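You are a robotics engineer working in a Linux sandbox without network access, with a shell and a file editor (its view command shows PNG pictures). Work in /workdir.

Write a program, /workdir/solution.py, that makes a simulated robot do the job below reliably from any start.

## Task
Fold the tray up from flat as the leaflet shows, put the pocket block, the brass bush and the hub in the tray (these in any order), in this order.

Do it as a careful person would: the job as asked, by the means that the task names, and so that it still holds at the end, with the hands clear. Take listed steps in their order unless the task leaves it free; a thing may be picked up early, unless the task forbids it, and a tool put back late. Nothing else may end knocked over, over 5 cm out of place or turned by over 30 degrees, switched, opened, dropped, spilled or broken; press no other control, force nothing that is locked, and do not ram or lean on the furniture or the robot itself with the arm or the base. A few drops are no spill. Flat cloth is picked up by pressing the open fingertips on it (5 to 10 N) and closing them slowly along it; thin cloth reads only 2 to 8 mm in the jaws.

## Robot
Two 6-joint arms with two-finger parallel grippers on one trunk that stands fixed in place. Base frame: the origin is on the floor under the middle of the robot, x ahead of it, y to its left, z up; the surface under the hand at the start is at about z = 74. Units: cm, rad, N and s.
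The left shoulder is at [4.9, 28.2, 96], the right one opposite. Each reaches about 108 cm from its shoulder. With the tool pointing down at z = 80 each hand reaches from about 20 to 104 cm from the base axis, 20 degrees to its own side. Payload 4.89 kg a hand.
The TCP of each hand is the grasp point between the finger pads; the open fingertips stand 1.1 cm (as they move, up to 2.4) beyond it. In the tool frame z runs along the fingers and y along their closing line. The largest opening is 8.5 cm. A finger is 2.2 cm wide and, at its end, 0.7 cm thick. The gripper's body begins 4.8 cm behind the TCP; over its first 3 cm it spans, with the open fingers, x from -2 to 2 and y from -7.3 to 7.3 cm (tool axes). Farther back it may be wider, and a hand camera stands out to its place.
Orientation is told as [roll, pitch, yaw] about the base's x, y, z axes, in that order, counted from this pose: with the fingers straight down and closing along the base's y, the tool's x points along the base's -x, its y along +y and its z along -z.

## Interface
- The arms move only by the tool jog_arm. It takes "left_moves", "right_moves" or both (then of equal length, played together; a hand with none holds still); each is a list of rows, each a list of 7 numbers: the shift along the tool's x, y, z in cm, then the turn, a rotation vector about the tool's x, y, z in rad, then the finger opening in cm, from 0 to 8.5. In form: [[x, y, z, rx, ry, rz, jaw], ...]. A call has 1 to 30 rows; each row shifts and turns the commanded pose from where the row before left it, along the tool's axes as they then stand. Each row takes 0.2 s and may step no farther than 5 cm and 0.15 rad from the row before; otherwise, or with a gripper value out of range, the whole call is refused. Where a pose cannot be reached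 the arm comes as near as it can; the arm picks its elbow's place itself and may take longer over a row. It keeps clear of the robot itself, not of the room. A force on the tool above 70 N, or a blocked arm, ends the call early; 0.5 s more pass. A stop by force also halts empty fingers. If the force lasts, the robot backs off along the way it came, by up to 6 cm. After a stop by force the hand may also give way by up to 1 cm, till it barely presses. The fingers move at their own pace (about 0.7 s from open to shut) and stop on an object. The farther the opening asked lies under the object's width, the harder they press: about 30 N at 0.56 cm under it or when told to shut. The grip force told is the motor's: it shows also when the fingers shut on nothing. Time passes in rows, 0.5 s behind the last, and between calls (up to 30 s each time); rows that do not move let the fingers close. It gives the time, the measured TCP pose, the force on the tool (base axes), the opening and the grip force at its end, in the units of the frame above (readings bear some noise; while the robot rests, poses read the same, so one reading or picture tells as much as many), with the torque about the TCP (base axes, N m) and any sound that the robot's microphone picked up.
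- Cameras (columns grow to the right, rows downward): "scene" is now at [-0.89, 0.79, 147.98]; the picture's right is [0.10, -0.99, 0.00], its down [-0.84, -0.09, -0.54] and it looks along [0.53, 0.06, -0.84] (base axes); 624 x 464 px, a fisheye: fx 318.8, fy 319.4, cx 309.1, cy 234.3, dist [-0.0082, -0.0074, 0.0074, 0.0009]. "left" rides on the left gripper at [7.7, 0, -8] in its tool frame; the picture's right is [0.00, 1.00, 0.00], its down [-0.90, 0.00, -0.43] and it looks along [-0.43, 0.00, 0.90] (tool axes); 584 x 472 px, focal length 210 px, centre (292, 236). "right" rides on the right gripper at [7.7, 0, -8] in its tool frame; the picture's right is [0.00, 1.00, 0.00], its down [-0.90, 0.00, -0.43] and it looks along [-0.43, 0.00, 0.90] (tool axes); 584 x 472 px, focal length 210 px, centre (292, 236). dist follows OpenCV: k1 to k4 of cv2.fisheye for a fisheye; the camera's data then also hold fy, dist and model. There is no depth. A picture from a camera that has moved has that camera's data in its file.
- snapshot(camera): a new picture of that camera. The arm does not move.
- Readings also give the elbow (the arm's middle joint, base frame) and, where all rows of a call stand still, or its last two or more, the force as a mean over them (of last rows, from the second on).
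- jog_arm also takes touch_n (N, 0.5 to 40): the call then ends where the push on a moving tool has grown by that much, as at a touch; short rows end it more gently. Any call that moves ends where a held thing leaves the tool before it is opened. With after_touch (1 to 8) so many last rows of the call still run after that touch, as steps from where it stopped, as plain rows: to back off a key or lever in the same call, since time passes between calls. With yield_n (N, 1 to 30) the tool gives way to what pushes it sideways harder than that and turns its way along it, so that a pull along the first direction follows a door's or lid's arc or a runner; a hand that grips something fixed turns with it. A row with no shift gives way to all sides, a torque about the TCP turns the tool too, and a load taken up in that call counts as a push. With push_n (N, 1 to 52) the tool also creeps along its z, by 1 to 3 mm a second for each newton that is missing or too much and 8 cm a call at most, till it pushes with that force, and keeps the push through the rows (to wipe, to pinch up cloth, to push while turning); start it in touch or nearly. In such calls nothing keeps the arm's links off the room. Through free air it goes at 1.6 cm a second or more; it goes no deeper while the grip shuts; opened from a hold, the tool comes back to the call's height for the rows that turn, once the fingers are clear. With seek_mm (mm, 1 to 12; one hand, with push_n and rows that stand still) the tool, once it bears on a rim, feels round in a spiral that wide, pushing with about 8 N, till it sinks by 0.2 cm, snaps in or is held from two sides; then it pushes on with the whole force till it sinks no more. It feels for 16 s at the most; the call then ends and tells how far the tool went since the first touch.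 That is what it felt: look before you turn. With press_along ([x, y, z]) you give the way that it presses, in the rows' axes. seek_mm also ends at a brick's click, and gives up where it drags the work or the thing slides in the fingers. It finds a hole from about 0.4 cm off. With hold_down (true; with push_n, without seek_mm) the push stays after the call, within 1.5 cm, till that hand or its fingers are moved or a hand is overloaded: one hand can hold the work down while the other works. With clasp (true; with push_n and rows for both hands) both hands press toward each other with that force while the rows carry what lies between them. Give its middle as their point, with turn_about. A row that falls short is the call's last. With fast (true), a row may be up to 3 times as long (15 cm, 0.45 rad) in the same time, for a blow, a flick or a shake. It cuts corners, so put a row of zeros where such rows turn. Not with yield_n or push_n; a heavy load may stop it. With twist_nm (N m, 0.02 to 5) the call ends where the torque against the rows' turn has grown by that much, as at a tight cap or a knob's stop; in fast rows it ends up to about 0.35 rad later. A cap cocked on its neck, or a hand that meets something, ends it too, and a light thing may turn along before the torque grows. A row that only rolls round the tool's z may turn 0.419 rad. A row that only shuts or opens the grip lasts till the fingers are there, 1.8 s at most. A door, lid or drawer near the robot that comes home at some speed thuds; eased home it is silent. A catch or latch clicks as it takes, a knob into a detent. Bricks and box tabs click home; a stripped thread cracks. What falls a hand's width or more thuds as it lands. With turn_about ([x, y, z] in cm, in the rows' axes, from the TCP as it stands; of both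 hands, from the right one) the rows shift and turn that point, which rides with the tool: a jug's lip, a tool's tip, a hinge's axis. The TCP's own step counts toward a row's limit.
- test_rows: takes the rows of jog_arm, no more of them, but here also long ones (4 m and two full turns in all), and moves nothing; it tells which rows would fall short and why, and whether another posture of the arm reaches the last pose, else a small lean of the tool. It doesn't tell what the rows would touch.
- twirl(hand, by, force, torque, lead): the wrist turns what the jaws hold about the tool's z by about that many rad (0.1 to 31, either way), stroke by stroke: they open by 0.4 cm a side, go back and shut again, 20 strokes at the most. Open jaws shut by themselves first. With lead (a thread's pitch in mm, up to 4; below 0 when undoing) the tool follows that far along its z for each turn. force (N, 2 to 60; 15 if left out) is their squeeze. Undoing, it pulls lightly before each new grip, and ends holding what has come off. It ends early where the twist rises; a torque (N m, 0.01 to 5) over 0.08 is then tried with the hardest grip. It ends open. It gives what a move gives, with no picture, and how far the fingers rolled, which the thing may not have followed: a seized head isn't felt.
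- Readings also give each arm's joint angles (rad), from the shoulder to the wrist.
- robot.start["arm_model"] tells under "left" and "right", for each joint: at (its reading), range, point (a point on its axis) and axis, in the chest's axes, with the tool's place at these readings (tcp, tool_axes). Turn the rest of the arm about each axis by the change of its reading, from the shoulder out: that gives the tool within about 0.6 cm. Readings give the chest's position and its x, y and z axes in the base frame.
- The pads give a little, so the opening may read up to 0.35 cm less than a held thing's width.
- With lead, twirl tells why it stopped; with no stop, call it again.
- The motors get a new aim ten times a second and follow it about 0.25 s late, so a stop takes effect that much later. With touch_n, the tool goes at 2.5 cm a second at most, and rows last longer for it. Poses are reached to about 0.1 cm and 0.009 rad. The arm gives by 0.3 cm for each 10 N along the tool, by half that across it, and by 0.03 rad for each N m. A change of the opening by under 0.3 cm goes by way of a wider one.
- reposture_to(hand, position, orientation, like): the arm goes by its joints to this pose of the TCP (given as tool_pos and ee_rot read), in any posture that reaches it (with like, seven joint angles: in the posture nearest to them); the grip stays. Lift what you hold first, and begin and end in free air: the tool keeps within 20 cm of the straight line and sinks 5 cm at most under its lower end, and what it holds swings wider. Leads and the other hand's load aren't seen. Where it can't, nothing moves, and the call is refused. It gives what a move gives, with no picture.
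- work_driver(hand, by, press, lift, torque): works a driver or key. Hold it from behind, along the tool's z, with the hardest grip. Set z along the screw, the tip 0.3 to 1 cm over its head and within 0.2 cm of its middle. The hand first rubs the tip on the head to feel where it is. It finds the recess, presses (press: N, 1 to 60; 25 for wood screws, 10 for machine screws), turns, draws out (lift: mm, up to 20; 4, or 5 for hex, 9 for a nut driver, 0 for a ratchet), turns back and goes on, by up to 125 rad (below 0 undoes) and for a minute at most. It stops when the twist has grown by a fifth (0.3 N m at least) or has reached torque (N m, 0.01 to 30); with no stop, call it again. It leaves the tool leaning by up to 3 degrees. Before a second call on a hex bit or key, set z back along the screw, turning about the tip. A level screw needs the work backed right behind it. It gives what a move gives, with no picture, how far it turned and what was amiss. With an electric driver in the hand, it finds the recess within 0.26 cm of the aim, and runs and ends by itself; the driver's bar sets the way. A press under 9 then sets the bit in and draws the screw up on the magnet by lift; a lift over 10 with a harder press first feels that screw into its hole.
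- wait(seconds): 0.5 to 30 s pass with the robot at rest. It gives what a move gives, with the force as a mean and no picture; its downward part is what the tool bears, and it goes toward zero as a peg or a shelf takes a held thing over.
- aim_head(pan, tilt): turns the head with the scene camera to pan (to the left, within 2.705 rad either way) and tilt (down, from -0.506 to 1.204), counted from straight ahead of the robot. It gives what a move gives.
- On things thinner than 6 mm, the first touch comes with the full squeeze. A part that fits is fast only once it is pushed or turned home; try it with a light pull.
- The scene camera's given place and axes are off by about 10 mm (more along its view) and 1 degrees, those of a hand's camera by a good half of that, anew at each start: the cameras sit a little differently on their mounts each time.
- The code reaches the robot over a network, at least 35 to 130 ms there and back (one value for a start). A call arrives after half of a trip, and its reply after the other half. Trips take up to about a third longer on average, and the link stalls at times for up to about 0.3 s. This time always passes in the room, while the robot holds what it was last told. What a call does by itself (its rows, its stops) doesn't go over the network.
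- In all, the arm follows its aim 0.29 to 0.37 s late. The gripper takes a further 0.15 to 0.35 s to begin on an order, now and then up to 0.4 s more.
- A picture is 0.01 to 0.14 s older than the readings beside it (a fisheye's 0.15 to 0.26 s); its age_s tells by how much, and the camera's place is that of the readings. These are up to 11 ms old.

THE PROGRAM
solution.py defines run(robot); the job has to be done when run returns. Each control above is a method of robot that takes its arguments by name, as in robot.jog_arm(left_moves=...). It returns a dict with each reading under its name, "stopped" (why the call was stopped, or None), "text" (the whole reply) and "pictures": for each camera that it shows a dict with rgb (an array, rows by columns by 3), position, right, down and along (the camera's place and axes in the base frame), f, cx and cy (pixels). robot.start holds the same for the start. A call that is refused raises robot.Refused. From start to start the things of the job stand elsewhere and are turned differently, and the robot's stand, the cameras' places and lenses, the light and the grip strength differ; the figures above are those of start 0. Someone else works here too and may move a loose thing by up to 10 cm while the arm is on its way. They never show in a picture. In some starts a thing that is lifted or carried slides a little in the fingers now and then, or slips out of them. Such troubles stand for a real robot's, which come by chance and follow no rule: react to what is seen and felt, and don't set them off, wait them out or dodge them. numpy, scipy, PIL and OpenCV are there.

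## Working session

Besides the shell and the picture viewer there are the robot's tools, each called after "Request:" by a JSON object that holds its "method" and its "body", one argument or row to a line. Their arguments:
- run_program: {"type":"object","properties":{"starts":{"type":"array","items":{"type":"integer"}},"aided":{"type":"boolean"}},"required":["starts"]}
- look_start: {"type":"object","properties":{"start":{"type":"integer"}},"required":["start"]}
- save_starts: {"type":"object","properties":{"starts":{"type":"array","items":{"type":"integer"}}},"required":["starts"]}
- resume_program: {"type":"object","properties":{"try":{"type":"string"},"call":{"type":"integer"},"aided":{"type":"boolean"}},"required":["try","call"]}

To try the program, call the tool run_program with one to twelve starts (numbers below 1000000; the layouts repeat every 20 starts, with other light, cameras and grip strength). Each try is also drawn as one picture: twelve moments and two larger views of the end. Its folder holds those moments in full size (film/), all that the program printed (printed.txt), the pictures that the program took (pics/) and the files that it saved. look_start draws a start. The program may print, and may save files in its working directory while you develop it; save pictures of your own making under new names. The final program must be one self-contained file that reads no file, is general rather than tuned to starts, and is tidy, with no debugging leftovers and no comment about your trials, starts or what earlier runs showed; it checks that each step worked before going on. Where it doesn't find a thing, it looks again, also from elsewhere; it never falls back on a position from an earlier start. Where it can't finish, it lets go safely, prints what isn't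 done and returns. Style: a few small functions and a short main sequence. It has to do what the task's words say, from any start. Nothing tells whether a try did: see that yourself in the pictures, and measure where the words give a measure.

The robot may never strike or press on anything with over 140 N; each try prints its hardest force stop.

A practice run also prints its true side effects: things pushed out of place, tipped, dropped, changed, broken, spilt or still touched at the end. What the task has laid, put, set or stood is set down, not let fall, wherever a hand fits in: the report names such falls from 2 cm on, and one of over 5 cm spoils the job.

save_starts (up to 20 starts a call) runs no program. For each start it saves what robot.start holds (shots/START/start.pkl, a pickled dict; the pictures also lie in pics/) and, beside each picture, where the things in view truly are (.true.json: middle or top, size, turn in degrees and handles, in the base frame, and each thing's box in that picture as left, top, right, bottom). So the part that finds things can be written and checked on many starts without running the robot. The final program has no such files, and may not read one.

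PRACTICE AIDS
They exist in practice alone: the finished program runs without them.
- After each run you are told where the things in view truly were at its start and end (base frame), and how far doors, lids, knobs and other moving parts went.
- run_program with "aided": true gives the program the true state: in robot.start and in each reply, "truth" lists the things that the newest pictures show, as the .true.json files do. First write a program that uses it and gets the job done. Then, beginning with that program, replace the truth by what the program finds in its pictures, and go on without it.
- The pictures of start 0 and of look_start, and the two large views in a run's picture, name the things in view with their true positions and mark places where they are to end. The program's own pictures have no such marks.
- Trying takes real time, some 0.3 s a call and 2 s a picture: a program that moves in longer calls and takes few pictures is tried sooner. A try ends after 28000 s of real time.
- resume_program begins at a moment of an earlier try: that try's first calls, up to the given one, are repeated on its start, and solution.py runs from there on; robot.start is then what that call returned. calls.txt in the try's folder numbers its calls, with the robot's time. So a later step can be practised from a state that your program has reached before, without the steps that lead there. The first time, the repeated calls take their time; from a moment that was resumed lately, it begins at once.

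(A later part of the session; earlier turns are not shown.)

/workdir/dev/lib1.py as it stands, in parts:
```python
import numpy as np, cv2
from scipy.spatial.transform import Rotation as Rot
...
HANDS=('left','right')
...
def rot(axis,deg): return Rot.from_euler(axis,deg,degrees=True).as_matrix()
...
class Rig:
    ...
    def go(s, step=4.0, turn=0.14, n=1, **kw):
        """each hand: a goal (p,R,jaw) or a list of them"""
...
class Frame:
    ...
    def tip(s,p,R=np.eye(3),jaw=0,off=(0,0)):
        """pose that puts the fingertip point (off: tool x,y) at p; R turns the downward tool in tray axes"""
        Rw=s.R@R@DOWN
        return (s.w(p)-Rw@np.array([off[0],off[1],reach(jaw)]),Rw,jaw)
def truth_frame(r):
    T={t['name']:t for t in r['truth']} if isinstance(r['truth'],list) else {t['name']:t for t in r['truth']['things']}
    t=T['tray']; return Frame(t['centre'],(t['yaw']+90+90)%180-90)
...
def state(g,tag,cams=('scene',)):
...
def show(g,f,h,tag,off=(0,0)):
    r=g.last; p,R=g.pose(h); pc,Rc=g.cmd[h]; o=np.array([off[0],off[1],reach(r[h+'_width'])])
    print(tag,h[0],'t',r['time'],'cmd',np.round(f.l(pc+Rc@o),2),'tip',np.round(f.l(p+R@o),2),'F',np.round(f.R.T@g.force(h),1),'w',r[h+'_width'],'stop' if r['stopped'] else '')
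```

```bash
cd /workdir; cut -c1-200 runs/004_start0/printed.txt | head -14; ls runs/004_start0/pics | head -20
```

```text
[62.6  6.7 74. ] -17.0
over l t 2.8 cmd [2. 7. 3.] tip [1.93 6.9  3.07] F [ 0.4  0.2 -0.7] w 0.0 
over r t 2.8 cmd [-12.2  -4.    3. ] tip [-12.23  -4.15   3.22] F [0.3 0.1 0.2] w 0.0 
touch l t 5.8 cmd [2.  7.  0.2] tip [2.02 7.04 0.2 ] F [ 0.2 -1.1  1.8] w 0.0 stop
hold l t 7.1 cmd [ 2.   7.  -0.3] tip [2.01 7.04 0.11] F [-3.  -1.4  9.5] w 0.0 
table r t 10.4 cmd [-12.2   -4.     0.03] tip [-12.26  -4.18   0.03] F [0.1 0.1 0.9] w 0.0 stop
edge r t 11.5 cmd [-12.12  -4.     0.03] tip [-12.12  -4.14   0.  ] F [-0.2 -1.2  0.8] w 0.0 stop
hold l t 11.5 cmd [ 2.   7.  -0.3] tip [2.02 7.07 0.18] F [ 0.7 -0.5  1.3] w 0.0 stop
r0 5.795583699615765
pre r t 12.7 cmd [-11.97  -4.     0.03] tip [-12.04  -4.15   0.  ] F [-1.8  0.2  2.2] w 0.0 
arc5 r t 14.0 cmd [-11.92  -4.     0.53] tip [-12.05  -4.18   0.37] F [0.4 0.3 0. ] w 0.0 
arc10 r t 15.4 cmd [-11.83  -4.     1.03] tip [-11.85  -4.17   0.94] F [-0.1 -0.4 -0.5] w 0.0 
arc20 r t 16.7 cmd [-11.52  -4.     1.98] tip [-11.63  -4.17   1.86] F [0.2 0.8 0.4] w 0.0 
arc30 r t 18.0 cmd [-11.06  -4.     2.85] tip [-11.14  -4.2    2.78] F [ 0.1  0.3 -0.1] w 0.0 
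000_left.json
000_left.png
000_right.json
000_right.png
000_scene.json
000_scene.png
014_right.json
014_right.png
020_right.json
020_right.png
022_right.json
022_right.png
024_right.json
024_right.png
028_right.json
028_right.png
030_right.json
030_right.png
034_right.json
034_right.png
```

View /workdir/runs/004_start0/film.png

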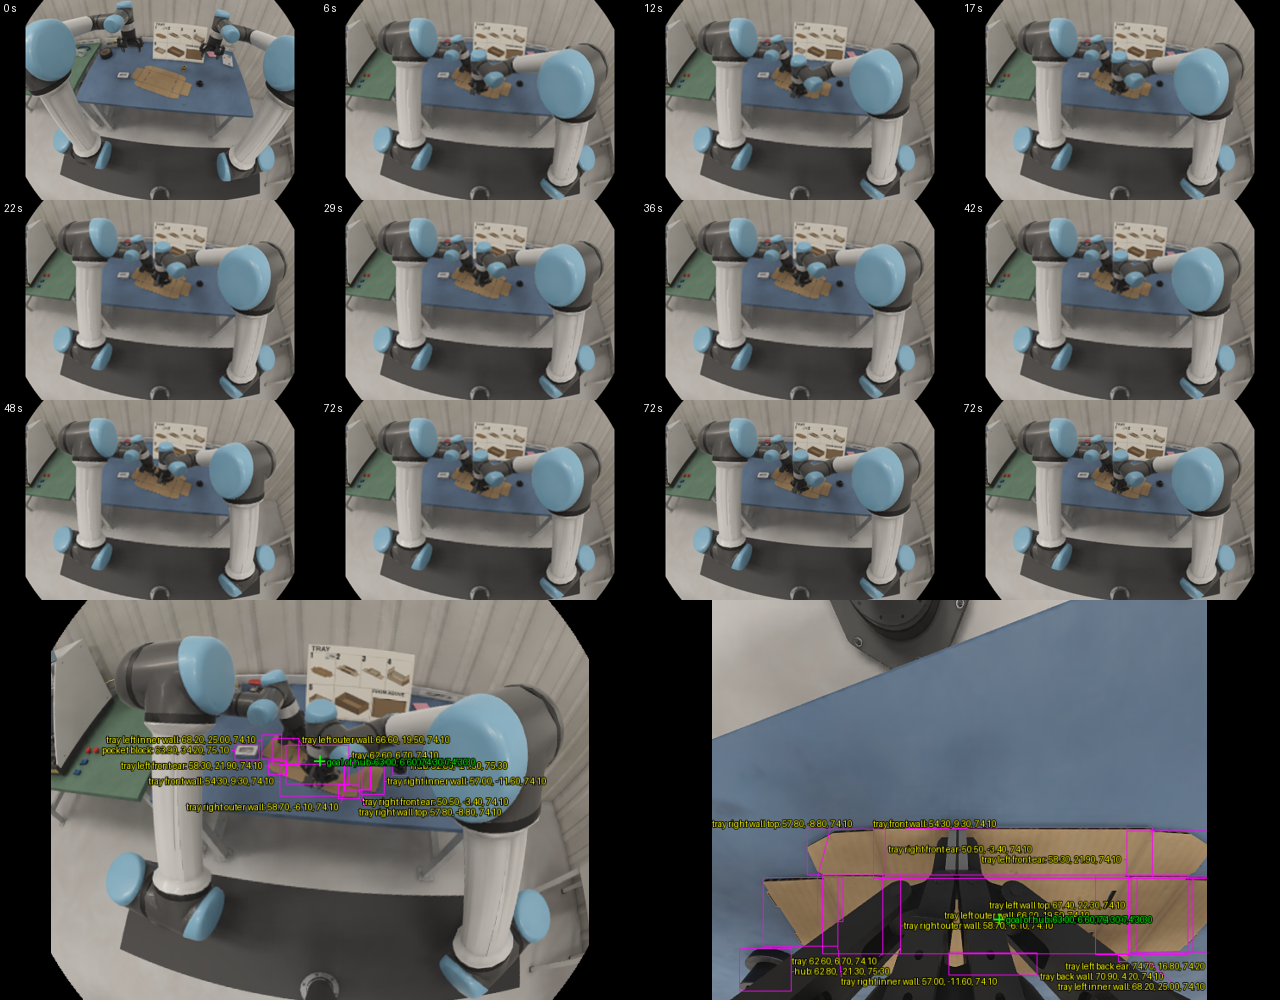

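```bash
cd /workdir; cat dev/lib1.py > solution.py; cat >> solution.py <<'E'
def run(robot):
    g=Rig(robot); f=truth_frame(robot.start); print(f.o,f.yaw)
    RH=rot('x',-20)
    g.go(left=f.tip([2,7,1.5],RH,0,(0,0.7)), right=f.tip([-12.0,-4,1.5],off=(-1.1,0)))
    o=(-1.1,0)
    g.go(right=f.tip([-12.0,-4,-1],off=o),step=0.3,touch_n=3); show(g,f,'right','table',o)
    g.go(left=f.tip([2,7,-1],RH,0,(0,0.7)),step=0.3,touch_n=3); show(g,f,'left','touch',(0,0.7))
    p,R=g.cmd['left']; r=g.go(left=(p,R,0),n=5,push_n=20,hold_down=True); show(g,f,'left','hold',(0,0.7)); print(r['text'].split('\n')[-2:])
    for x in (-11.6,-11.4,-11.2,-11.0,-10.85):
        g.go(right=f.tip([x,-4,0.03],off=o),n=3); show(g,f,'right','edge',o); show(g,f,'left','   hold',(0,0.7))
    r0=10.85-6.17
    def arc(a,r): return f.tip([-6.17-r*np.cos(np.radians(a)),-4,0.03+r*np.sin(np.radians(a))],off=o)
    for a in (5,10,20,30):
        g.go(right=arc(a,r0-a*0.005),n=3); show(g,f,'right',f'arc{a}',o)
    state(g,'30',('right',))
    for a in (45,60,75,90):
        g.go(right=arc(a,r0-0.15-(a-30)*0.01),n=3); show(g,f,'right',f'arc{a}',o)
    state(g,'90',('right',))
    for top in (90,110,130,150):
        g.go(right=[arc(a,4.0) for a in range(90,top+1,5)],n=2); show(g,f,'right',f'arc{top}',o)
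        state(g,f'at {top}',('right',))
        g.go(right=[arc(a,4.0) for a in range(top,9,-10)]); 
        state(g,f'after {top}',('right',))
        g.go(right=[arc(a,4.0) for a in range(20,91,10)]) if top<150 else None
    robot.wait(seconds=20)
    state(g,'later',('right','scene','left'))
E
```

```text
(no output)
```

Request:
{"method": "run_program", "body": {
  "starts": [0],
  "aided": true
}}

```text
start 0: the program ran to its end; ended at 81 s after 42 calls; force stops 0; side effects: despatch is still touched; picture: runs/005_start0/film.png
truly, at the start (base frame, cm): tray middle [62.6, 6.7, 74.1], turned -107.0 degrees; pocket block middle [63.9, 34.2, 75.1], turned -90.0 degrees; tray inside top [63.0, 6.6, 74.3], turned -107.0 degrees; brass bush middle [76.1, -9.9, 75.6], turned 118.0 degrees; hub middle [62.8, -21.3, 75.3], turned 105.0 degrees; tray left front ear middle [58.3, 21.9, 74.1], turned to 0.0 degrees (shut 90.0, open 0.0); tray left wall top middle [67.4, 22.3, 74.1], turned to 0.0 degrees (shut 90.0, open 0.0); tray left inner wall middle [68.2, 25.0, 74.1], turned to 0.0 degrees (shut 90.0, open 0.0); tray left outer wall middle [66.5, 19.5, 74.1], turned to 0.0 degrees (shut 90.0, open 0.0); tray right inner wall middle [57.0, -11.6, 74.1], turned to 0.0 degrees (shut 90.0, open 0.0); tray right back ear middle [66.9, -8.4, 74.1], turned to 0.0 degrees (shut 90.0, open 0.0); tray right wall top middle [57.8, -8.8, 74.1], turned to 0.0 degrees (shut 90.0, open 0.0); tray left back ear middle [74.7, 16.8, 74.1], turned to 0.0 degrees (shut 90.0, open 0.0); tray right outer wall middle [58.7, -6.1, 74.1], turned to 0.0 degrees (shut 90.0, open 0.0); tray front wall middle [54.3, 9.3, 74.1], turned to 0.0 degrees (shut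 90.0, open 0.0); tray back wall middle [70.9, 4.2, 74.1], turned to 0.0 degrees (shut 90.0, open 0.0)
truly, at the end (base frame, cm): tray middle [62.8, 6.4, 74.1], turned -106.0 degrees; pocket block middle [63.9, 34.2, 75.1], turned -90.0 degrees; tray inside top [63.2, 6.3, 74.3], turned -106.0 degrees; brass bush middle [76.1, -9.9, 75.6], turned 118.0 degrees; hub middle [62.8, -21.3, 75.3], turned 105.0 degrees; tray front wall middle [54.4, 8.8, 74.2], turned to 0.5 degrees (shut 90.0, open 0.0); tray left outer wall middle [66.5, 19.3, 74.2], turned to 0.0 degrees (shut 90.0, open 0.0); tray left back ear middle [74.7, 16.7, 74.2], turned to 0.0 degrees (shut 90.0, open 0.0); tray left wall top middle [67.3, 22.1, 74.2], turned to -0.0 degrees (shut 90.0, open 0.0); tray back wall middle [71.2, 4.0, 74.1], turned to 0.0 degrees (shut 90.0, open 0.0); tray right front ear middle [50.9, -3.9, 74.2], turned to -0.0 degrees (shut 90.0, open 0.0); tray left front ear middle [58.2, 21.5, 74.2], turned to 0.0 degrees (shut 90.0, open 0.0); tray left inner wall middle [68.1, 24.8, 74.2], turned to -0.0 degrees (shut 90.0, open 0.0); tray right outer wall middle [59.1, -6.5, 74.1], turned to 0.0 degrees (shut 90.0, open 0.0); tray right wall top middle [58.3, -9.2, 74.2], turned to -0.0 degrees (shut 90.0, open 0.0); tray right inner wall middle [57.5, -12.0, 74.2], turned to -0.0 degrees (shut 90.0, open 0.0)
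truly, parts that move: tray left front ear turns from 90 (shut) to 0 (open) degrees: 0 at the start, 0 to 0 on the way, 0 at the end; tray left wall top turns from 90 (shut) to 0 (open) degrees: 0 at the start, 0 to 0 on the way, -0 at the end; tray left inner wall turns from 90 (shut) to 0 (open) degrees: 0 at the start, 0 to 0 on the way, -0 at the end; tray left outer wall turns from 90 (shut) to 0 (open) degrees: 0 at the start, 0 to 0 on the way, 0 at the end; tray right inner wall turns from 90 (shut) to 0 (open) degrees: 0 at the start, 0 to 0 on the way, -0 at the end; tray right back ear turns from 90 (shut) to 0 (open) degrees: 0 at the start, 0 to 0 on the way, 0 at the end; tray right wall top turns from 90 (shut) to 0 (open) degrees: 0 at the start, 0 to 0 on the way, -0 at the end; tray left back ear turns from 90 (shut) to 0 (open) degrees: 0 at the start, 0 to 0 on the way, 0 at the end
9 6.82 0.06] F [-2.1  4.5 19.4] w 0.0 
arc5 r t 16.7 cmd [-10.81  -4.     0.44] tip [-10.97  -4.14   0.31] F [-5.7 -1.4 -1.5] w 0.0 
arc10 r t 18.0 cmd [-10.73  -4.     0.83] tip [-10.85  -4.14   0.7 ] F [-5.2 -2.  -0.7] w 0.0 
arc20 r t 19.4 cmd [-10.47  -4.     1.6 ] tip [-10.44  -4.06   1.63] F [ 0.2 -1.   0.4] w 0.0 
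arc30 r t 20.7 cmd [-10.09  -4.     2.3 ] tip [-10.11  -4.01   2.28] F [ 0.8  0.1 -0.3] w 0.0 
## 30 tray [62.8, 6.5, 74.1] -106.0 0 F=0.5 B=0.0 lfe=0.0 lbe=0.0 rfe=0.0 lo=0.0 lt=-0.0 li=-0.0 ro=0.0 rt=-0.0 ri=-0.0
arc45 r t 22.1 cmd [-9.27 -4.    3.13] tip [-9.16 -4.08  3.13] F [-0.4 -0.7  0.3] w 0.0 
arc60 r t 23.4 cmd [-8.28 -4.    3.69] tip [-8.26 -4.06  3.68] F [ 0.2 -0.9 -0.7] w 0.0 
arc75 r t 24.8 cmd [-7.23 -4.    3.97] tip [-7.12 -4.03  4.05] F [0.7 0.3 0.1] w 0.0 
arc90 r t 26.1 cmd [-6.17 -4.    3.96] tip [-6.06 -4.05  4.01] F [-0.7 -0.1  0.3] w 0.0 
## 90 tray [62.8, 6.5, 74.1] -106.0 0 F=0.5 B=0.0 lfe=0.0 lbe=0.0 rfe=0.0 lo=0.0 lt=-0.0 li=-0.0 ro=0.0 rt=-0.0 ri=-0.0
arc90 r t 27.3 cmd [-6.17 -4.    4.03] tip [-6.08 -4.07  4.03] F [ 0.2  0.5 -0.1] w 0.0 
## at 90 tray [62.8, 6.5, 74.1] -106.0 0 F=0.5 B=0.0 lfe=0.0 lbe=0.0 rfe=0.0 lo=0.0 lt=-0.0 li=-0.0 ro=0.0 rt=-0.0 ri=-0.0
## after 90 tray [62.8, 6.5, 74.1] -106.0 0 F=0.5 B=0.0 lfe=0.0 lbe=0.0 rfe=0.0 lo=0.0 lt=-0.0 li=-0.0 ro=0.0 rt=-0.0 ri=-0.0
arc110 r t 35.1 cmd [-4.8  -4.    3.79] tip [-4.79 -4.08  3.85] F [-1.3  0.2  0. ] w 0.0 
## at 110 tray [62.8, 6.4, 74.1] -106.0 0 F=0.5 B=0.0 lfe=0.0 lbe=0.0 rfe=0.0 lo=0.0 lt=-0.0 li=-0.0 ro=0.0 rt=-0.0 ri=-0.0
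## after 110 tray [62.8, 6.4, 74.1] -106.0 0 F=0.5 B=0.0 lfe=0.0 lbe=0.0 rfe=0.0 lo=0.0 lt=-0.0 li=-0.0 ro=0.0 rt=-0.0 ri=-0.0
arc130 r t 44.8 cmd [-3.6  -4.    3.09] tip [-3.5  -4.06  3.09] F [ 0.  -1.1  0.7] w 0.0 
## at 130 tray [62.8, 6.4, 74.1] -106.0 0 F=0.5 B=0.0 lfe=0.0 lbe=0.0 rfe=-0.0 lo=0.0 lt=-0.0 li=-0.0 ro=0.0 rt=-0.0 ri=-0.0
## after 130 tray [62.8, 6.4, 74.1] -106.0 0 F=0.5 B=0.0 lfe=0.0 lbe=0.0 rfe=-0.0 lo=0.0 lt=-0.0 li=-0.0 ro=0.0 rt=-0.0 ri=-0.0
arc150 r t 56.7 cmd [-2.71 -4.    2.03] tip [-2.65 -4.13  2.03] F [ 0.9 -1.1 -0.1] w 0.0 
## at 150 tray [62.8, 6.4, 74.1] -106.0 0 F=0.5 B=0.0 lfe=0.0 lbe=0.0 rfe=-0.0 rbe=0.0 lo=0.0 lt=-0.0 li=-0.0 ro=0.0 rt=-0.0
## after 150 tray [62.8, 6.4, 74.1] -106.0 0 F=0.5 B=0.0 lfe=0.0 lbe=0.0 rfe=-0.0 lo=0.0 lt=-0.0 li=-0.0 ro=0.0 rt=-0.0 ri=-0.0
## later tray [62.8, 6.4, 74.1] -106.0 0 F=0.5 B=0.0 lfe=0.0 lbe=0.0 rfe=-0.0 lo=0.0 lt=-0.0 li=-0.0 ro=0.0 rt=-0.0 ri=-0.0
```

```bash
cd /workdir; cut -c1-300 runs/005_start0/printed.txt | head -18
```

```text
[62.6  6.7 74. ] -17.0
table r t 4.9 cmd [-12.  -4.   0.] tip [-11.96  -4.01   0.  ] F [-0.1  0.3  0.6] w 0.0 stop
touch l t 6.9 cmd [2.  7.  0.2] tip [1.97 6.95 0.2 ] F [-0.9 -0.6  1. ] w 0.0 stop
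hold l t 8.7 cmd [2.  7.  0.2] tip [2.02 6.88 0.08] F [-2.9  6.3 17.7] w 0.0 
['chest axes: [[1.0, 0.0, 0.0004], [0.0, 1.0, -0.0001], [-0.0004, 0.0001, 1.0]]', 'head pan, tilt: [0.103, 1.004]']
edge r t 10.0 cmd [-11.6   -4.     0.03] tip [-11.56  -4.     0.08] F [-0.2  0.1 -0.4] w 0.0 
   hold l t 10.0 cmd [2.  7.  0.2] tip [2.02 6.86 0.08] F [-1.8  5.7 17.9] w 0.0 
edge r t 11.3 cmd [-11.4   -4.     0.03] tip [-11.36  -4.02   0.  ] F [-0.6 -0.7 -0.3] w 0.0 
   hold l t 11.3 cmd [2.  7.  0.2] tip [2.02 6.86 0.08] F [-2.2  5.  17.6] w 0.0 
edge r t 12.7 cmd [-11.2   -4.     0.03] tip [-11.2   -4.01   0.02] F [-1.5 -0.5  0.4] w 0.0 
   hold l t 12.7 cmd [2.  7.  0.2] tip [2.02 6.86 0.08] F [-2.4  5.2 16.7] w 0.0 
edge r t 14.0 cmd [-11.    -4.     0.03] tip [-11.15  -4.05   0.03] F [-4.8 -2.9 -0.1] w 0.0 
   hold l t 14.0 cmd [2.  7.  0.2] tip [2.04 6.84 0.07] F [-3.5  5.9 19.9] w 0.0 
edge r t 15.4 cmd [-10.85  -4.     0.03] tip [-11.06  -4.11   0.04] F [-7.3 -2.1 -0.2] w 0.0 
   hold l t 15.4 cmd [2.  7.  0.2] tip [2.09 6.82 0.06] F [-2.1  4.5 19.4] w 0.0 
arc5 r t 16.7 cmd [-10.81  -4.     0.44] tip [-10.97  -4.14   0.31] F [-5.7 -1.4 -1.5] w 0.0 
arc10 r t 18.0 cmd [-10.73  -4.     0.83] tip [-10.85  -4.14   0.7 ] F [-5.2 -2.  -0.7] w 0.0 
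arc20 r t 19.4 cmd [-10.47  -4.     1.6 ] tip [-10.44  -4.06   1.63] F [ 0.2 -1.   0.4] w 0.0 
```

```bash
cd /workdir; cat dev/lib1.py > solution.py; cat >> solution.py <<'E'
def run(robot):
    g=Rig(robot); f=truth_frame(robot.start); print(f.o,f.yaw)
    RH=rot('x',-30); Y=-2; H=[3,3]
    g.go(left=f.tip([*H,1.5],RH,0,(0,0.7)), right=f.tip([-12.0,Y,1.5],off=(-1.1,0)))
    o=(-1.1,0)
    g.go(right=f.tip([-12.0,Y,-1],off=o),step=0.3,touch_n=3); show(g,f,'right','table',o)
    g.go(left=f.tip([*H,-1],RH,0,(0,0.7)),step=0.3,touch_n=3); show(g,f,'left','touch',(0,0.7))
    p,R=g.cmd['left']; r=g.go(left=(p-[0,0,1.2],R,0),n=5); show(g,f,'left','hold',(0,0.7))
    r0=10.75-6.17
    def arc(a,r): return f.tip([-6.17-r*np.cos(np.radians(a)),Y,0.0+r*np.sin(np.radians(a))],off=o)
    g.go(right=arc(0,r0),n=4); show(g,f,'right','edge',o); show(g,f,'left','   hold',(0,0.7))
    g.go(right=[arc(a,r0-a*0.01) for a in range(5,46,5)]); show(g,f,'right','arc45',o)
    T=state(g,'45',('right',))
    if T['tray front wall']['now']<20: return
    g.go(right=[arc(a,4.0) for a in range(50,91,10)]); show(g,f,'right','arc90',o)
    for top in (90,110,130,150):
        g.go(right=[arc(a,4.0) for a in range(90,top+1,5)],n=2); show(g,f,'right',f'arc{top}',o)
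        state(g,f'at {top}',('right',))
        g.go(right=[arc(a,4.0) for a in range(top,9,-10)]); 
        state(g,f'after {top}',('right',))
        g.go(right=[arc(a,4.0) for a in range(20,91,10)]) if top<150 else None
    robot.wait(seconds=20)
    state(g,'later',('right','scene','left'))
E
```

```text
(no output)
```

Request:
{"method": "run_program", "body": {
  "starts": [0],
  "aided": true
}}

```text
start 0: the program ran to its end; ended at 13 s after 7 calls; force stops 0; side effects: despatch is still touched; picture: runs/006_start0/film.png
truly, at the start (base frame, cm): tray middle [62.6, 6.7, 74.1], turned -107.0 degrees; pocket block middle [63.9, 34.2, 75.1], turned -90.0 degrees; tray inside top [63.0, 6.6, 74.3], turned -107.0 degrees; brass bush middle [76.1, -9.9, 75.6], turned 118.0 degrees; hub middle [62.8, -21.3, 75.3], turned 105.0 degrees; tray left front ear middle [58.3, 21.9, 74.1], turned to 0.0 degrees (shut 90.0, open 0.0); tray left wall top middle [67.4, 22.3, 74.1], turned to 0.0 degrees (shut 90.0, open 0.0); tray left inner wall middle [68.2, 25.0, 74.1], turned to 0.0 degrees (shut 90.0, open 0.0); tray left outer wall middle [66.5, 19.5, 74.1], turned to 0.0 degrees (shut 90.0, open 0.0); tray right inner wall middle [57.0, -11.6, 74.1], turned to 0.0 degrees (shut 90.0, open 0.0); tray right back ear middle [66.9, -8.4, 74.1], turned to 0.0 degrees (shut 90.0, open 0.0); tray right wall top middle [57.8, -8.8, 74.1], turned to 0.0 degrees (shut 90.0, open 0.0); tray left back ear middle [74.7, 16.8, 74.1], turned to 0.0 degrees (shut 90.0, open 0.0); tray right outer wall middle [58.7, -6.1, 74.1], turned to 0.0 degrees (shut 90.0, open 0.0); tray front wall middle [54.3, 9.3, 74.1], turned to 0.0 degrees (shut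 90.0, open 0.0); tray back wall middle [70.9, 4.2, 74.1], turned to 0.0 degrees (shut 90.0, open 0.0)
truly, at the end (base frame, cm): tray middle [63.1, 6.6, 74.1], turned -106.0 degrees; pocket block middle [63.9, 34.2, 75.1], turned -90.0 degrees; tray inside top [63.4, 6.5, 74.3], turned -106.0 degrees; brass bush middle [76.1, -9.9, 75.6], turned 118.0 degrees; hub middle [62.8, -21.3, 75.3], turned 105.0 degrees; tray front wall middle [54.7, 9.0, 74.2], turned to 0.0 degrees (shut 90.0, open 0.0); tray back wall middle [71.4, 4.2, 74.2], turned to 0.1 degrees (shut 90.0, open 0.0); tray left outer wall middle [66.7, 19.5, 74.2], turned to 0.6 degrees (shut 90.0, open 0.0); tray left back ear middle [74.9, 17.0, 74.2], turned to 0.0 degrees (shut 90.0, open 0.0); tray right front ear middle [51.2, -3.8, 74.2], turned to 0.0 degrees (shut 90.0, open 0.0); tray left wall top middle [67.5, 22.3, 74.2], turned to -0.0 degrees (shut 90.0, open 0.0); tray left front ear middle [58.4, 21.6, 74.2], turned to 0.0 degrees (shut 90.0, open 0.0); tray left inner wall middle [68.2, 25.0, 74.2], turned to -0.0 degrees (shut 90.0, open 0.0); tray right outer wall middle [59.4, -6.3, 74.2], turned to 0.3 degrees (shut 90.0, open 0.0); tray right back ear middle [67.7, -8.4, 74.2], turned to 0.0 degrees (shut 90.0, open 0.0); tray right wall top middle [58.7, -9.1, 74.2], turned to -0.0 degrees (shut 90.0, open 0.0)
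truly, parts that move: tray left front ear turns from 90 (shut) to 0 (open) degrees: 0 at the start, 0 to 0 on the way, 0 at the end; tray left wall top turns from 90 (shut) to 0 (open) degrees: 0 at the start, 0 to 0 on the way, -0 at the end; tray left inner wall turns from 90 (shut) to 0 (open) degrees: 0 at the start, 0 to 0 on the way, -0 at the end; tray left outer wall turns from 90 (shut) to 0 (open) degrees: 0 at the start, 0 to 0.8 on the way, 0.6 at the end; tray right inner wall turns from 90 (shut) to 0 (open) degrees: 0 at the start, 0 to 0 on the way, 0 at the end; tray right back ear turns from 90 (shut) to 0 (open) degrees: 0 at the start, 0 to 0 on the way, 0 at the end; tray right wall top turns from 90 (shut) to 0 (open) degrees: 0 at the start, 0 to 0 on the way, -0 at the end; tray left back ear turns from 90 (shut) to 0 (open) degrees: 0 at the start, 0 to 0 on the way, 0 at the end
[62.6  6.7 74. ] -17.0
table r t 5.1 cmd [-12.  -2.   0.] tip [-11.97  -1.97  -0.  ] F [-0.1  0.4  0.5] w 0.0 stop
touch l t 7.2 cmd [3.   3.   0.16] tip [2.93 2.9  0.16] F [-1.1 -0.8  1.6] w 0.0 stop
hold l t 8.9 cmd [ 3.    3.   -1.04] tip [ 2.92  2.91 -0.02] F [-7.3 -1.2 23.7] w 0.0 
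edge r t 10.5 cmd [-10.75  -2.     0.  ] tip [-11.02  -2.13   0.03] F [-7.2 -0.5  1.1] w 0.0 
   hold l t 10.5 cmd [ 3.    3.   -1.04] tip [ 3.08  2.98 -0.02] F [-1.7  0.6 22.7] w 0.0 
arc45 r t 13.0 cmd [-9.09 -2.    2.92] tip [-9.05 -2.07  2.88] F [ 0.4 -0.7  0.5] w 0.0 
## 45 tray [63.1, 6.6, 74.1] -106.0 0 F=0.0 B=0.1 lfe=0.0 lbe=0.0 rfe=0.0 rbe=0.0 lo=0.6 lt=-0.0 li=-0.0 ro=0.3 rt=-0.0
```

```bash
cd /workdir; cat dev/lib1.py > solution.py; cat >> solution.py <<'E'
def run(robot):
    g=Rig(robot); f=truth_frame(robot.start); print(f.o,f.yaw)
    RH=rot('z',-90); Y=-3; H=[0.5,8]; J=7.0
    g.go(left=f.tip([*H,1.5],RH,J), right=f.tip([-12.0,Y,1.5],off=(-1.1,0)))
    o=(-1.1,0)
    g.go(right=f.tip([-12.0,Y,-1],off=o),step=0.3,touch_n=3); show(g,f,'right','table',o)
    g.go(left=f.tip([*H,-1],RH,J),step=0.3,touch_n=3); show(g,f,'left','touch')
    p,R=g.cmd['left']; r=g.go(left=(p-[0,0,1.4],R,J),n=5); show(g,f,'left','hold')
    r0=10.85-6.17
    def arc(a,r): return f.tip([-6.17-r*np.cos(np.radians(a)),Y,0.0+r*np.sin(np.radians(a))],off=o)
    g.go(right=arc(0,r0),n=4); show(g,f,'right','edge',o); show(g,f,'left','   hold')
    for b in (15,30,45):
        g.go(right=[arc(a,r0-a*0.01) for a in range(b-10,b+1,5)]); show(g,f,'right',f'arc{b}',o)
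        T=state(g,str(b),('right',))
    if T['tray front wall']['now']<20: return
    g.go(right=[arc(a,4.0) for a in range(50,91,10)]); show(g,f,'right','arc90',o)
    for top in (90,110,130):
        g.go(right=[arc(a,4.0) for a in range(90,top+1,5)],n=2); show(g,f,'right',f'arc{top}',o)
        state(g,f'at {top}',('right',))
        g.go(right=[arc(a,4.0) for a in range(top,9,-10)]); 
        state(g,f'after {top}',('right',))
        g.go(right=[arc(a,4.0) for a in range(20,91,10)]) if top<130 else None
    robot.wait(seconds=20)
    state(g,'later',('right','scene','left'))
E
```

```text
(no output)
```

Request:
{"method": "run_program", "body": {
  "starts": [0],
  "aided": true
}}

```text
start 0: the program ran to its end; ended at 16 s after 11 calls; force stops 0; side effects: despatch is still touched; picture: runs/007_start0/film.png
truly, at the start (base frame, cm): tray middle [62.6, 6.7, 74.1], turned -107.0 degrees; pocket block middle [63.9, 34.2, 75.1], turned -90.0 degrees; tray inside top [63.0, 6.6, 74.3], turned -107.0 degrees; brass bush middle [76.1, -9.9, 75.6], turned 118.0 degrees; hub middle [62.8, -21.3, 75.3], turned 105.0 degrees; tray left front ear middle [58.3, 21.9, 74.1], turned to 0.0 degrees (shut 90.0, open 0.0); tray left wall top middle [67.4, 22.3, 74.1], turned to 0.0 degrees (shut 90.0, open 0.0); tray left inner wall middle [68.2, 25.0, 74.1], turned to 0.0 degrees (shut 90.0, open 0.0); tray left outer wall middle [66.5, 19.5, 74.1], turned to 0.0 degrees (shut 90.0, open 0.0); tray right inner wall middle [57.0, -11.6, 74.1], turned to 0.0 degrees (shut 90.0, open 0.0); tray right back ear middle [66.9, -8.4, 74.1], turned to 0.0 degrees (shut 90.0, open 0.0); tray right wall top middle [57.8, -8.8, 74.1], turned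 to 0.0 degrees (shut 90.0, open 0.0); tray left back ear middle [74.7, 16.8, 74.1], turned to 0.0 degrees (shut 90.0, open 0.0); tray right outer wall middle [58.7, -6.1, 74.1], turned to 0.0 degrees (shut 90.0, open 0.0); tray front wall middle [54.3, 9.3, 74.1], turned to 0.0 degrees (shut 90.0, open 0.0); tray back wall middle [70.9, 4.2, 74.1], turned to 0.0 degrees (shut 90.0, open 0.0)
truly, at the end (base frame, cm): tray middle [62.9, 6.7, 74.1], turned -106.0 degrees; pocket block middle [63.9, 34.2, 75.1], turned -90.0 degrees; tray inside top [63.3, 6.6, 74.3], turned -106.0 degrees; brass bush middle [76.1, -9.9, 75.6], turned 118.0 degrees; hub middle [62.8, -21.3, 75.3], turned 105.0 degrees; tray left outer wall middle [66.6, 19.5, 74.1], turned to 0.0 degrees (shut 90.0, open 0.0); tray front wall middle [54.5, 9.1, 74.1], turned to 0.0 degrees (shut 90.0, open 0.0); tray left wall top middle [67.4, 22.3, 74.2], turned to -0.0 degrees (shut 90.0, open 0.0); tray left back ear middle [74.8, 17.0, 74.1], turned to 0.0 degrees (shut 90.0, open 0.0); tray left front ear middle [58.3, 21.7, 74.1], turned to 0.0 degrees (shut 90.0, open 0.0); tray left inner wall middle [68.2, 25.0, 74.2], turned to -0.0 degrees (shut 90.0, open 0.0); tray right front ear middle [51.0, -3.6, 74.2], turned to 0.0 degrees (shut 90.0, open 0.0); tray back wall middle [71.3, 4.3, 74.1], turned to 0.0 degrees (shut 90.0, open 0.0); tray right outer wall middle [59.2, -6.2, 74.1], turned to -0.0 degrees (shut 90.0, open 0.0); tray right wall top middle [58.4, -9.0, 74.2], turned to -0.0 degrees (shut 90.0, open 0.0); tray right inner wall middle [57.6, -11.7, 74.2], turned to -0.0 degrees (shut 90.0, open 0.0)
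truly, parts that move: tray left front ear turns from 90 (shut) to 0 (open) degrees: 0 at the start, 0 to 0 on the way, 0 at the end; tray left wall top turns from 90 (shut) to 0 (open) degrees: 0 at the start, 0 to 0 on the way, -0 at the end; tray left inner wall turns from 90 (shut) to 0 (open) degrees: 0 at the start, 0 to 0 on the way, -0 at the end; tray left outer wall turns from 90 (shut) to 0 (open) degrees: 0 at the start, 0 to 0 on the way, 0 at the end; tray right inner wall turns from 90 (shut) to 0 (open) degrees: 0 at the start, 0 to 0 on the way, -0 at the end; tray right back ear turns from 90 (shut) to 0 (open) degrees: 0 at the start, 0 to 0 on the way, 0 at the end; tray right wall top turns from 90 (shut) to 0 (open) degrees: 0 at the start, 0 to 0 on the way, -0 at the end; tray left back ear turns from 90 (shut) to 0 (open) degrees: 0 at the start, 0 to 0 on the way, 0 at the end
[62.6  6.7 74. ] -17.0
table r t 5.7 cmd [-12.  -3.   0.] tip [-11.97  -3.03  -0.  ] F [-0.4  0.1  0.9] w 0.0 stop
touch l t 7.6 cmd [0.5 8.  0.3] tip [0.41 8.02 0.3 ] F [-1.2 -0.3  0.7] w 7.03 stop
hold l t 10.1 cmd [ 0.5   8.   -1.02] tip [0.5  8.02 0.23] F [-4.2 -0.4 25.5] w 7.26 
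edge r t 11.6 cmd [-10.85  -3.     0.  ] tip [-11.09  -3.08   0.03] F [-6.3 -0.8  0.6] w 0.0 
   hold l t 11.6 cmd [ 0.5   8.   -1.02] tip [0.53 8.04 0.24] F [-3.4 -0.9 25.6] w 7.24 
arc15 r t 12.9 cmd [-10.55  -3.     1.17] tip [-10.82  -3.09   0.93] F [-5.8 -0.4 -2. ] w 0.0 
## 15 tray [62.9, 6.7, 74.1] -106.0 0 F=8.0 B=0.0 lfe=0.0 lbe=0.0 rfe=0.0 lo=0.0 lt=-0.0 li=-0.0 ro=-0.0 rt=-0.0 ri=-0.0
arc30 r t 14.3 cmd [-9.96 -3.    2.19] tip [-9.99 -3.    2.17] F [-0.6 -0.1  1.1] w 0.0 
## 30 tray [62.9, 6.7, 74.1] -106.0 0 F=0.0 B=0.0 lfe=0.0 lbe=0.0 rfe=0.0 lo=0.0 lt=-0.0 li=-0.0 ro=-0.0 rt=-0.0 ri=-0.0
arc45 r t 15.7 cmd [-9.16 -3.    2.99] tip [-9.11 -3.08  3.03] F [0.1 0.7 0.1] w 0.0 
## 45 tray [62.9, 6.7, 74.1] -106.0 0 F=0.0 B=0.0 lfe=0.0 lbe=0.0 rfe=0.0 lo=0.0 lt=-0.0 li=-0.0 ro=-0.0 rt=-0.0 ri=-0.0
```

```bash
cd /workdir; cat dev/lib1.py > solution.py; cat >> solution.py <<'E'
def run(robot):
    g=Rig(robot); f=truth_frame(robot.start); print(f.o,f.yaw)
    RH=rot('x',-28); Y=0; H=[4,1]; J=0; oh=(0,0.5)
    g.go(left=f.tip([*H,1.5],RH,J,oh), right=f.tip([-12.0,Y,1.5],off=(-1.1,0)))
    o=(-1.1,0)
    g.go(right=f.tip([-12.0,Y,-1],off=o),step=0.3,touch_n=3); show(g,f,'right','table',o)
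    g.go(left=f.tip([*H,-1],RH,J,oh),step=0.3,touch_n=3); show(g,f,'left','touch',oh)
    p,R=g.cmd['left']; r=g.go(left=(p+f.R@[-0.4,0,-1.7],R,J),n=5); show(g,f,'left','hold',oh)
    r0=10.65-6.17
    def arc(a,r,y=None): return f.tip([-6.17-r*np.cos(np.radians(a)),Y if y is None else y,0.0+r*np.sin(np.radians(a))],off=o)
    g.go(right=arc(0,r0),n=4); show(g,f,'right','edge',o); show(g,f,'left','   hold',oh)
    for b in (15,30,45):
        g.go(right=[arc(a,r0) for a in range(b-10,b+1,5)]); show(g,f,'right',f'arc{b}',o)
        T=state(g,str(b),('right',))
    if T['tray front wall']['now']<20: return
    g.go(right=[arc(a,4.0,0) for a in range(50,71,5)]); show(g,f,'right','arc70',o)
    Y=-6
    g.go(right=[arc(a,4.0) for a in range(70,91,5)],step=1); show(g,f,'right','arc90',o)
    for top in (90,110,130):
        g.go(right=[arc(a,4.0) for a in range(90,top+1,5)],n=2); show(g,f,'right',f'arc{top}',o)
        state(g,f'at {top}',('right',))
        g.go(right=[arc(a,4.0) for a in range(top,9,-10)]); 
        state(g,f'after {top}',('right',))
        g.go(right=[arc(a,4.0) for a in range(20,91,10)]) if top<130 else None
    robot.wait(seconds=20)
    state(g,'later',('right','scene','left'))
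E
```

```text
(no output)
```

Request:
{"method": "run_program", "body": {
  "starts": [0],
  "aided": true
}}

```text
start 0: the program ran to its end; ended at 62 s after 31 calls; force stops 0; side effects: despatch is still touched; picture: runs/008_start0/film.png
truly, at the start (base frame, cm): tray middle [62.6, 6.7, 74.1], turned -107.0 degrees; pocket block middle [63.9, 34.2, 75.1], turned -90.0 degrees; tray inside top [63.0, 6.6, 74.3], turned -107.0 degrees; brass bush middle [76.1, -9.9, 75.6], turned 118.0 degrees; hub middle [62.8, -21.3, 75.3], turned 105.0 degrees; tray left front ear middle [58.3, 21.9, 74.1], turned to 0.0 degrees (shut 90.0, open 0.0); tray left wall top middle [67.4, 22.3, 74.1], turned to 0.0 degrees (shut 90.0, open 0.0); tray left inner wall middle [68.2, 25.0, 74.1], turned to 0.0 degrees (shut 90.0, open 0.0); tray left outer wall middle [66.5, 19.5, 74.1], turned to 0.0 degrees (shut 90.0, open 0.0); tray right inner wall middle [57.0, -11.6, 74.1], turned to 0.0 degrees (shut 90.0, open 0.0); tray right back ear middle [66.9, -8.4, 74.1], turned to 0.0 degrees (shut 90.0, open 0.0); tray right wall top middle [57.8, -8.8, 74.1], turned to 0.0 degrees (shut 90.0, open 0.0); tray left back ear middle [74.7, 16.8, 74.1], turned to 0.0 degrees (shut 90.0, open 0.0); tray right outer wall middle [58.7, -6.1, 74.1], turned to 0.0 degrees (shut 90.0, open 0.0); tray front wall middle [54.3, 9.3, 74.1], turned to 0.0 degrees (shut 90.0, open 0.0); tray back wall middle [70.9, 4.2, 74.1], turned to 0.0 degrees (shut 90.0, open 0.0)
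truly, at the end (base frame, cm): tray middle [62.7, 6.7, 74.1], turned -107.0 degrees; pocket block middle [63.9, 34.2, 75.1], turned -90.0 degrees; tray inside top [63.1, 6.6, 74.3], turned -107.0 degrees; brass bush middle [76.1, -9.9, 75.6], turned 118.0 degrees; hub middle [62.8, -21.3, 75.3], turned 105.0 degrees; tray back wall middle [71.0, 4.2, 74.1], turned to 0.1 degrees (shut 90.0, open 0.0); tray front wall middle [55.9, 8.8, 76.5], turned to 67.7 degrees (shut 90.0, open 0.0); tray right front ear middle [52.1, -3.9, 76.4], turned to 0.0 degrees (shut 90.0, open 0.0); tray left outer wall middle [66.6, 19.5, 74.2], turned to 0.1 degrees (shut 90.0, open 0.0); tray left back ear middle [74.7, 16.8, 74.2], turned to 0.0 degrees (shut 90.0, open 0.0); tray right outer wall middle [58.8, -6.1, 74.2], turned to 0.0 degrees (shut 90.0, open 0.0); tray left wall top middle [67.4, 22.3, 74.2], turned to -0.0 degrees (shut 90.0, open 0.0); tray right wall top middle [58.0, -8.9, 74.2], turned to -0.0 degrees (shut 90.0, open 0.0); tray right back ear middle [67.1, -8.4, 74.2], turned to 0.0 degrees (shut 90.0, open 0.0); tray left front ear middle [59.7, 21.4, 76.4], turned to 0.0 degrees (shut 90.0, open 0.0); tray right inner wall middle [57.1, -11.6, 74.2], turned to -0.0 degrees (shut 90.0, open 0.0)
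truly, parts that move: tray left front ear turns from 90 (shut) to 0 (open) degrees: 0 at the start, 0 to 0 on the way, 0 at the end; tray left wall top turns from 90 (shut) to 0 (open) degrees: 0 at the start, 0 to 0 on the way, -0 at the end; tray left inner wall turns from 90 (shut) to 0 (open) degrees: 0 at the start, 0 to 0 on the way, -0 at the end; tray left outer wall turns from 90 (shut) to 0 (open) degrees: 0 at the start, 0 to 0.1 on the way, 0.1 at the end; tray right inner wall turns from 90 (shut) to 0 (open) degrees: 0 at the start, 0 to 0 on the way, -0 at the end; tray right back ear turns from 90 (shut) to 0 (open) degrees: 0 at the start, 0 to 0 on the way, 0 at the end; tray right wall top turns from 90 (shut) to 0 (open) degrees: 0 at the start, 0 to 0 on the way, -0 at the end; tray left back ear turns from 90 (shut) to 0 (open) degrees: 0 at the start, 0 to 0 on the way, 0 at the end
[62.6  6.7 74. ] -17.0
table r t 5.1 cmd [-12.   0.   0.] tip [-11.96   0.04  -0.  ] F [ 0.2 -0.1  0.3] w 0.0 stop
touch l t 7.2 cmd [4.   1.   0.25] tip [3.93 0.9  0.26] F [-0.2 -0.9  1.2] w 0.0 stop
hold l t 8.9 cmd [ 3.6   1.   -1.45] tip [3.95 0.94 0.07] F [ 1.9 -0.6 31.7] w 0.0 
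edge r t 10.4 cmd [-10.65  -0.     0.  ] tip [-1.123e+01  3.000e-02 -1.000e-02] F [-15.1   1.8   1.7] w 0.0 
   hold l t 10.4 cmd [ 3.6   1.   -1.45] tip [3.95 0.94 0.07] F [ 4.  -0.7 30.7] w 0.0 
arc15 r t 11.8 cmd [-10.5    0.     1.16] tip [-11.08  -0.02   0.92] F [-16.7   0.4  -1.2] w 0.0 
## 15 tray [62.7, 6.7, 74.1] -107.0 0 F=10.3 B=0.0 lfe=0.0 lbe=0.0 rfe=0.0 rbe=0.0 lo=0.0 lt=-0.0 li=-0.0 ro=0.0 rt=-0.0
arc30 r t 13.2 cmd [-10.05  -0.     2.24] tip [-10.75  -0.03   2.05] F [-17.7  -2.    1.7] w 0.0 
## 30 tray [62.7, 6.7, 74.1] -107.0 0 F=23.9 B=0.0 lfe=0.0 lbe=0.0 rfe=0.0 rbe=0.0 lo=0.0 lt=-0.0 li=-0.0 ro=0.0 rt=-0.0
arc45 r t 14.6 cmd [-9.34  0.    3.17] tip [-9.9  -0.03  3.38] F [-16.5  -1.2   6.4] w 0.0 
## 45 tray [62.7, 6.7, 74.1] -107.0 0 F=41.3 B=0.0 lfe=0.0 lbe=0.0 rfe=0.0 rbe=0.0 lo=0.0 lt=-0.0 li=-0.0 ro=0.0 rt=-0.0
arc70 r t 16.4 cmd [-7.54  0.    3.76] tip [-7.75  0.04  3.87] F [-5.7  1.   2.4] w 0.0 
arc90 r t 19.3 cmd [-6.17 -6.    4.  ] tip [-6.3  -5.9   4.05] F [-4.1  1.5  1.6] w 0.0 
arc90 r t 20.5 cmd [-6.17 -6.    4.  ] tip [-6.29 -5.91  4.05] F [-4.2  1.3  1.4] w 0.0 
## at 90 tray [62.7, 6.7, 74.1] -107.0 0 F=88.6 B=0.0 lfe=0.0 lbe=0.0 rfe=0.0 rbe=0.0 lo=0.0 lt=-0.0 ro=0.0 rt=-0.0 ri=-0.0
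## after 90 tray [62.7, 6.7, 74.1] -107.0 0 F=46.1 B=0.0 lfe=0.0 lbe=0.0 rfe=0.0 rbe=0.0 lo=0.0 lt=-0.0 ro=0.0 rt=-0.0 ri=-0.0
arc110 r t 28.2 cmd [-4.8  -6.    3.76] tip [-4.95 -5.92  3.8 ] F [-5.3 -0.2 -0.8] w 0.0 
## at 110 tray [62.7, 6.7, 74.1] -107.0 0 F=108.3 B=0.0 lfe=0.0 lbe=0.0 rfe=0.0 rbe=0.0 lo=0.0 lt=-0.0 ro=0.0 rt=-0.0 ri=-0.0
## after 110 tray [62.7, 6.7, 74.1] -107.0 0 F=56.1 B=0.0 lfe=0.0 lbe=0.0 rfe=0.0 rbe=0.0 lo=0.0 lt=-0.0 ro=0.0 rt=-0.0 ri=-0.0
arc130 r t 38.0 cmd [-3.6  -6.    3.06] tip [-3.64 -5.96  3.23] F [-4.  -1.1  3. ] w 0.0 
## at 130 tray [62.7, 6.7, 74.1] -107.0 0 F=129.9 B=0.0 lfe=0.0 lbe=0.0 rfe=0.0 rbe=0.0 lo=0.0 lt=-0.0 ro=0.0 rt=-0.0 ri=-0.0
## after 130 tray [62.7, 6.7, 74.1] -107.0 0 F=67.7 B=0.1 lfe=0.0 lbe=0.0 rfe=0.0 rbe=0.0 lo=0.0 lt=-0.0 ro=0.0 rt=-0.0 ri=-0.0
## later tray [62.7, 6.7, 74.1] -107.0 0 F=67.7 B=0.1 lfe=0.0 lbe=0.0 rfe=0.0 rbe=0.0 lo=0.1 lt=-0.0 ro=0.0 rt=-0.0 ri=-0.0
```

```bash
cd /workdir; cat > dev/fold1.py <<'E'
OTHER={'left':'right','right':'left'}; SIDE={'left':1,'right':-1}
def sind(a): return np.sin(np.radians(a))
def cosd(a): return np.cos(np.radians(a))
def park(g,f,h,z=12):
    p,R=g.cmd[h]; g.go(**{h:(np.array([p[0],p[1],max(p[2],74+z)]),R,g.jaw[h])})
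def hold(g,f,h,xy,pull=(0,0),depth=1.7,lean=28):
    s=SIDE[h]; RH=rot('x',-lean*s); oh=(0,0.5*s)
    g.go(**{h:[f.tip([*xy,8],RH,0,oh),f.tip([*xy,1.5],RH,0,oh)]})
    g.go(**{h:f.tip([*xy,0.3],RH,0,oh)},n=3)
    g.go(**{h:f.tip([xy[0]+pull[0],xy[1]+pull[1],0.3-depth],RH,0,oh)},n=4); show(g,f,h,'hold',oh)
def unhold(g,f,h):
    p,R=g.cmd[h]; g.go(**{h:[(p+[0,0,2.5],R,0),(p+[0,0,11],R,0)]},n=2)
def wall(g,f,d,h,top=170):
    k=OTHER[h]; s=SIDE[h]; o=(1.1*d,0)
    g.go(**{h:f.tip([12.0*d,s*4,9],off=o), k:f.tip([-3*d,-s*4,9],rot('x',28*s),0)})
    hold(g,f,k,(-3*d,-s),(0.3*d,0))
    def arc(a,r,y=0): return f.tip([d*(6.17+r*cosd(a)),y,r*sind(a)+0.3*np.clip((a-90)/60,0,1)],off=o)
    g.go(**{h:[f.tip([12.0*d,0,4],off=o),f.tip([12.0*d,0,0.8],off=o)]})
    g.go(**{h:arc(0,5.8)},n=3)
    g.go(**{h:arc(0,4.55)},n=4); show(g,f,h,'edge',o)
    g.go(**{h:[arc(a,np.interp(a,[30,70],[4.55,4.0])) for a in range(5,71,5)]}); show(g,f,h,'70',o)
    g.go(**{h:[arc(a,4.0,s*np.interp(a,[70,100],[0,6])) for a in range(75,top+1,5)]}); show(g,f,h,'top',o)
    state(g,'top',(h,))
    g.go(**{h:[arc(a,4.0,s*6) for a in range(top,59,-10)]+[f.tip([d*8.5,s*6,9],off=o)]})
    state(g,'rest',(h,))
    unhold(g,f,k)
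def ear(g,f,d,h,top=168):
    s=SIDE[h]
    def arc(e,r=4.0,z=1.5):
        u=np.array([-d*sind(e),s*cosd(e)]); n=np.array([-d*cosd(e),-s*sind(e)])
        c=np.array([d*6.17,s*10.5])+r*u-n*(0.15+abs(n[0])*1.1+abs(n[1])*0.65)
        return f.tip([*c,z])
    g.go(**{h:[arc(-22,z=8),arc(-22)]})
    g.go(**{h:[arc(e) for e in np.linspace(-15,top,26)]}); show(g,f,h,'ear')
    state(g,'ear top',(h,))
    g.go(**{h:[arc(e) for e in np.linspace(top,60,10)]+[arc(60,z=8)]})
    state(g,'ear rest',(h,))
E
cat dev/lib1.py dev/fold1.py > solution.py; sed -i 's/^import numpy as np, cv2/import numpy as np, cv2\nnp.set_printoptions(suppress=True)/' dev/lib1.py; cat dev/lib1.py dev/fold1.py > solution.py;  cat >> solution.py <<'E'
def run(robot):
    g=Rig(robot); f=truth_frame(robot.start); print(f.o,f.yaw)
    wall(g,f,-1,'left')
    g.go(left=f.tip([-3,14,10]),right=f.tip([3,-14,10]))
    wall(g,f,1,'right')
    for h in HANDS:
        s=SIDE[h]; k=OTHER[h]
        g.go(**{h:f.tip([0,s*14,9]),k:f.tip([0,-s*4,9],rot('x',28*s))})
        hold(g,f,k,(0,-s*3),depth=1.2)
        for d in (-1,1): ear(g,f,d,h)
        unhold(g,f,k)
    g.go(left=f.tip([-3,16,14],jaw=8.5),right=f.tip([-3,-16,14],jaw=8.5))
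    state(g,'end',('left','right','scene'))
E
```

```text
(no output)
```

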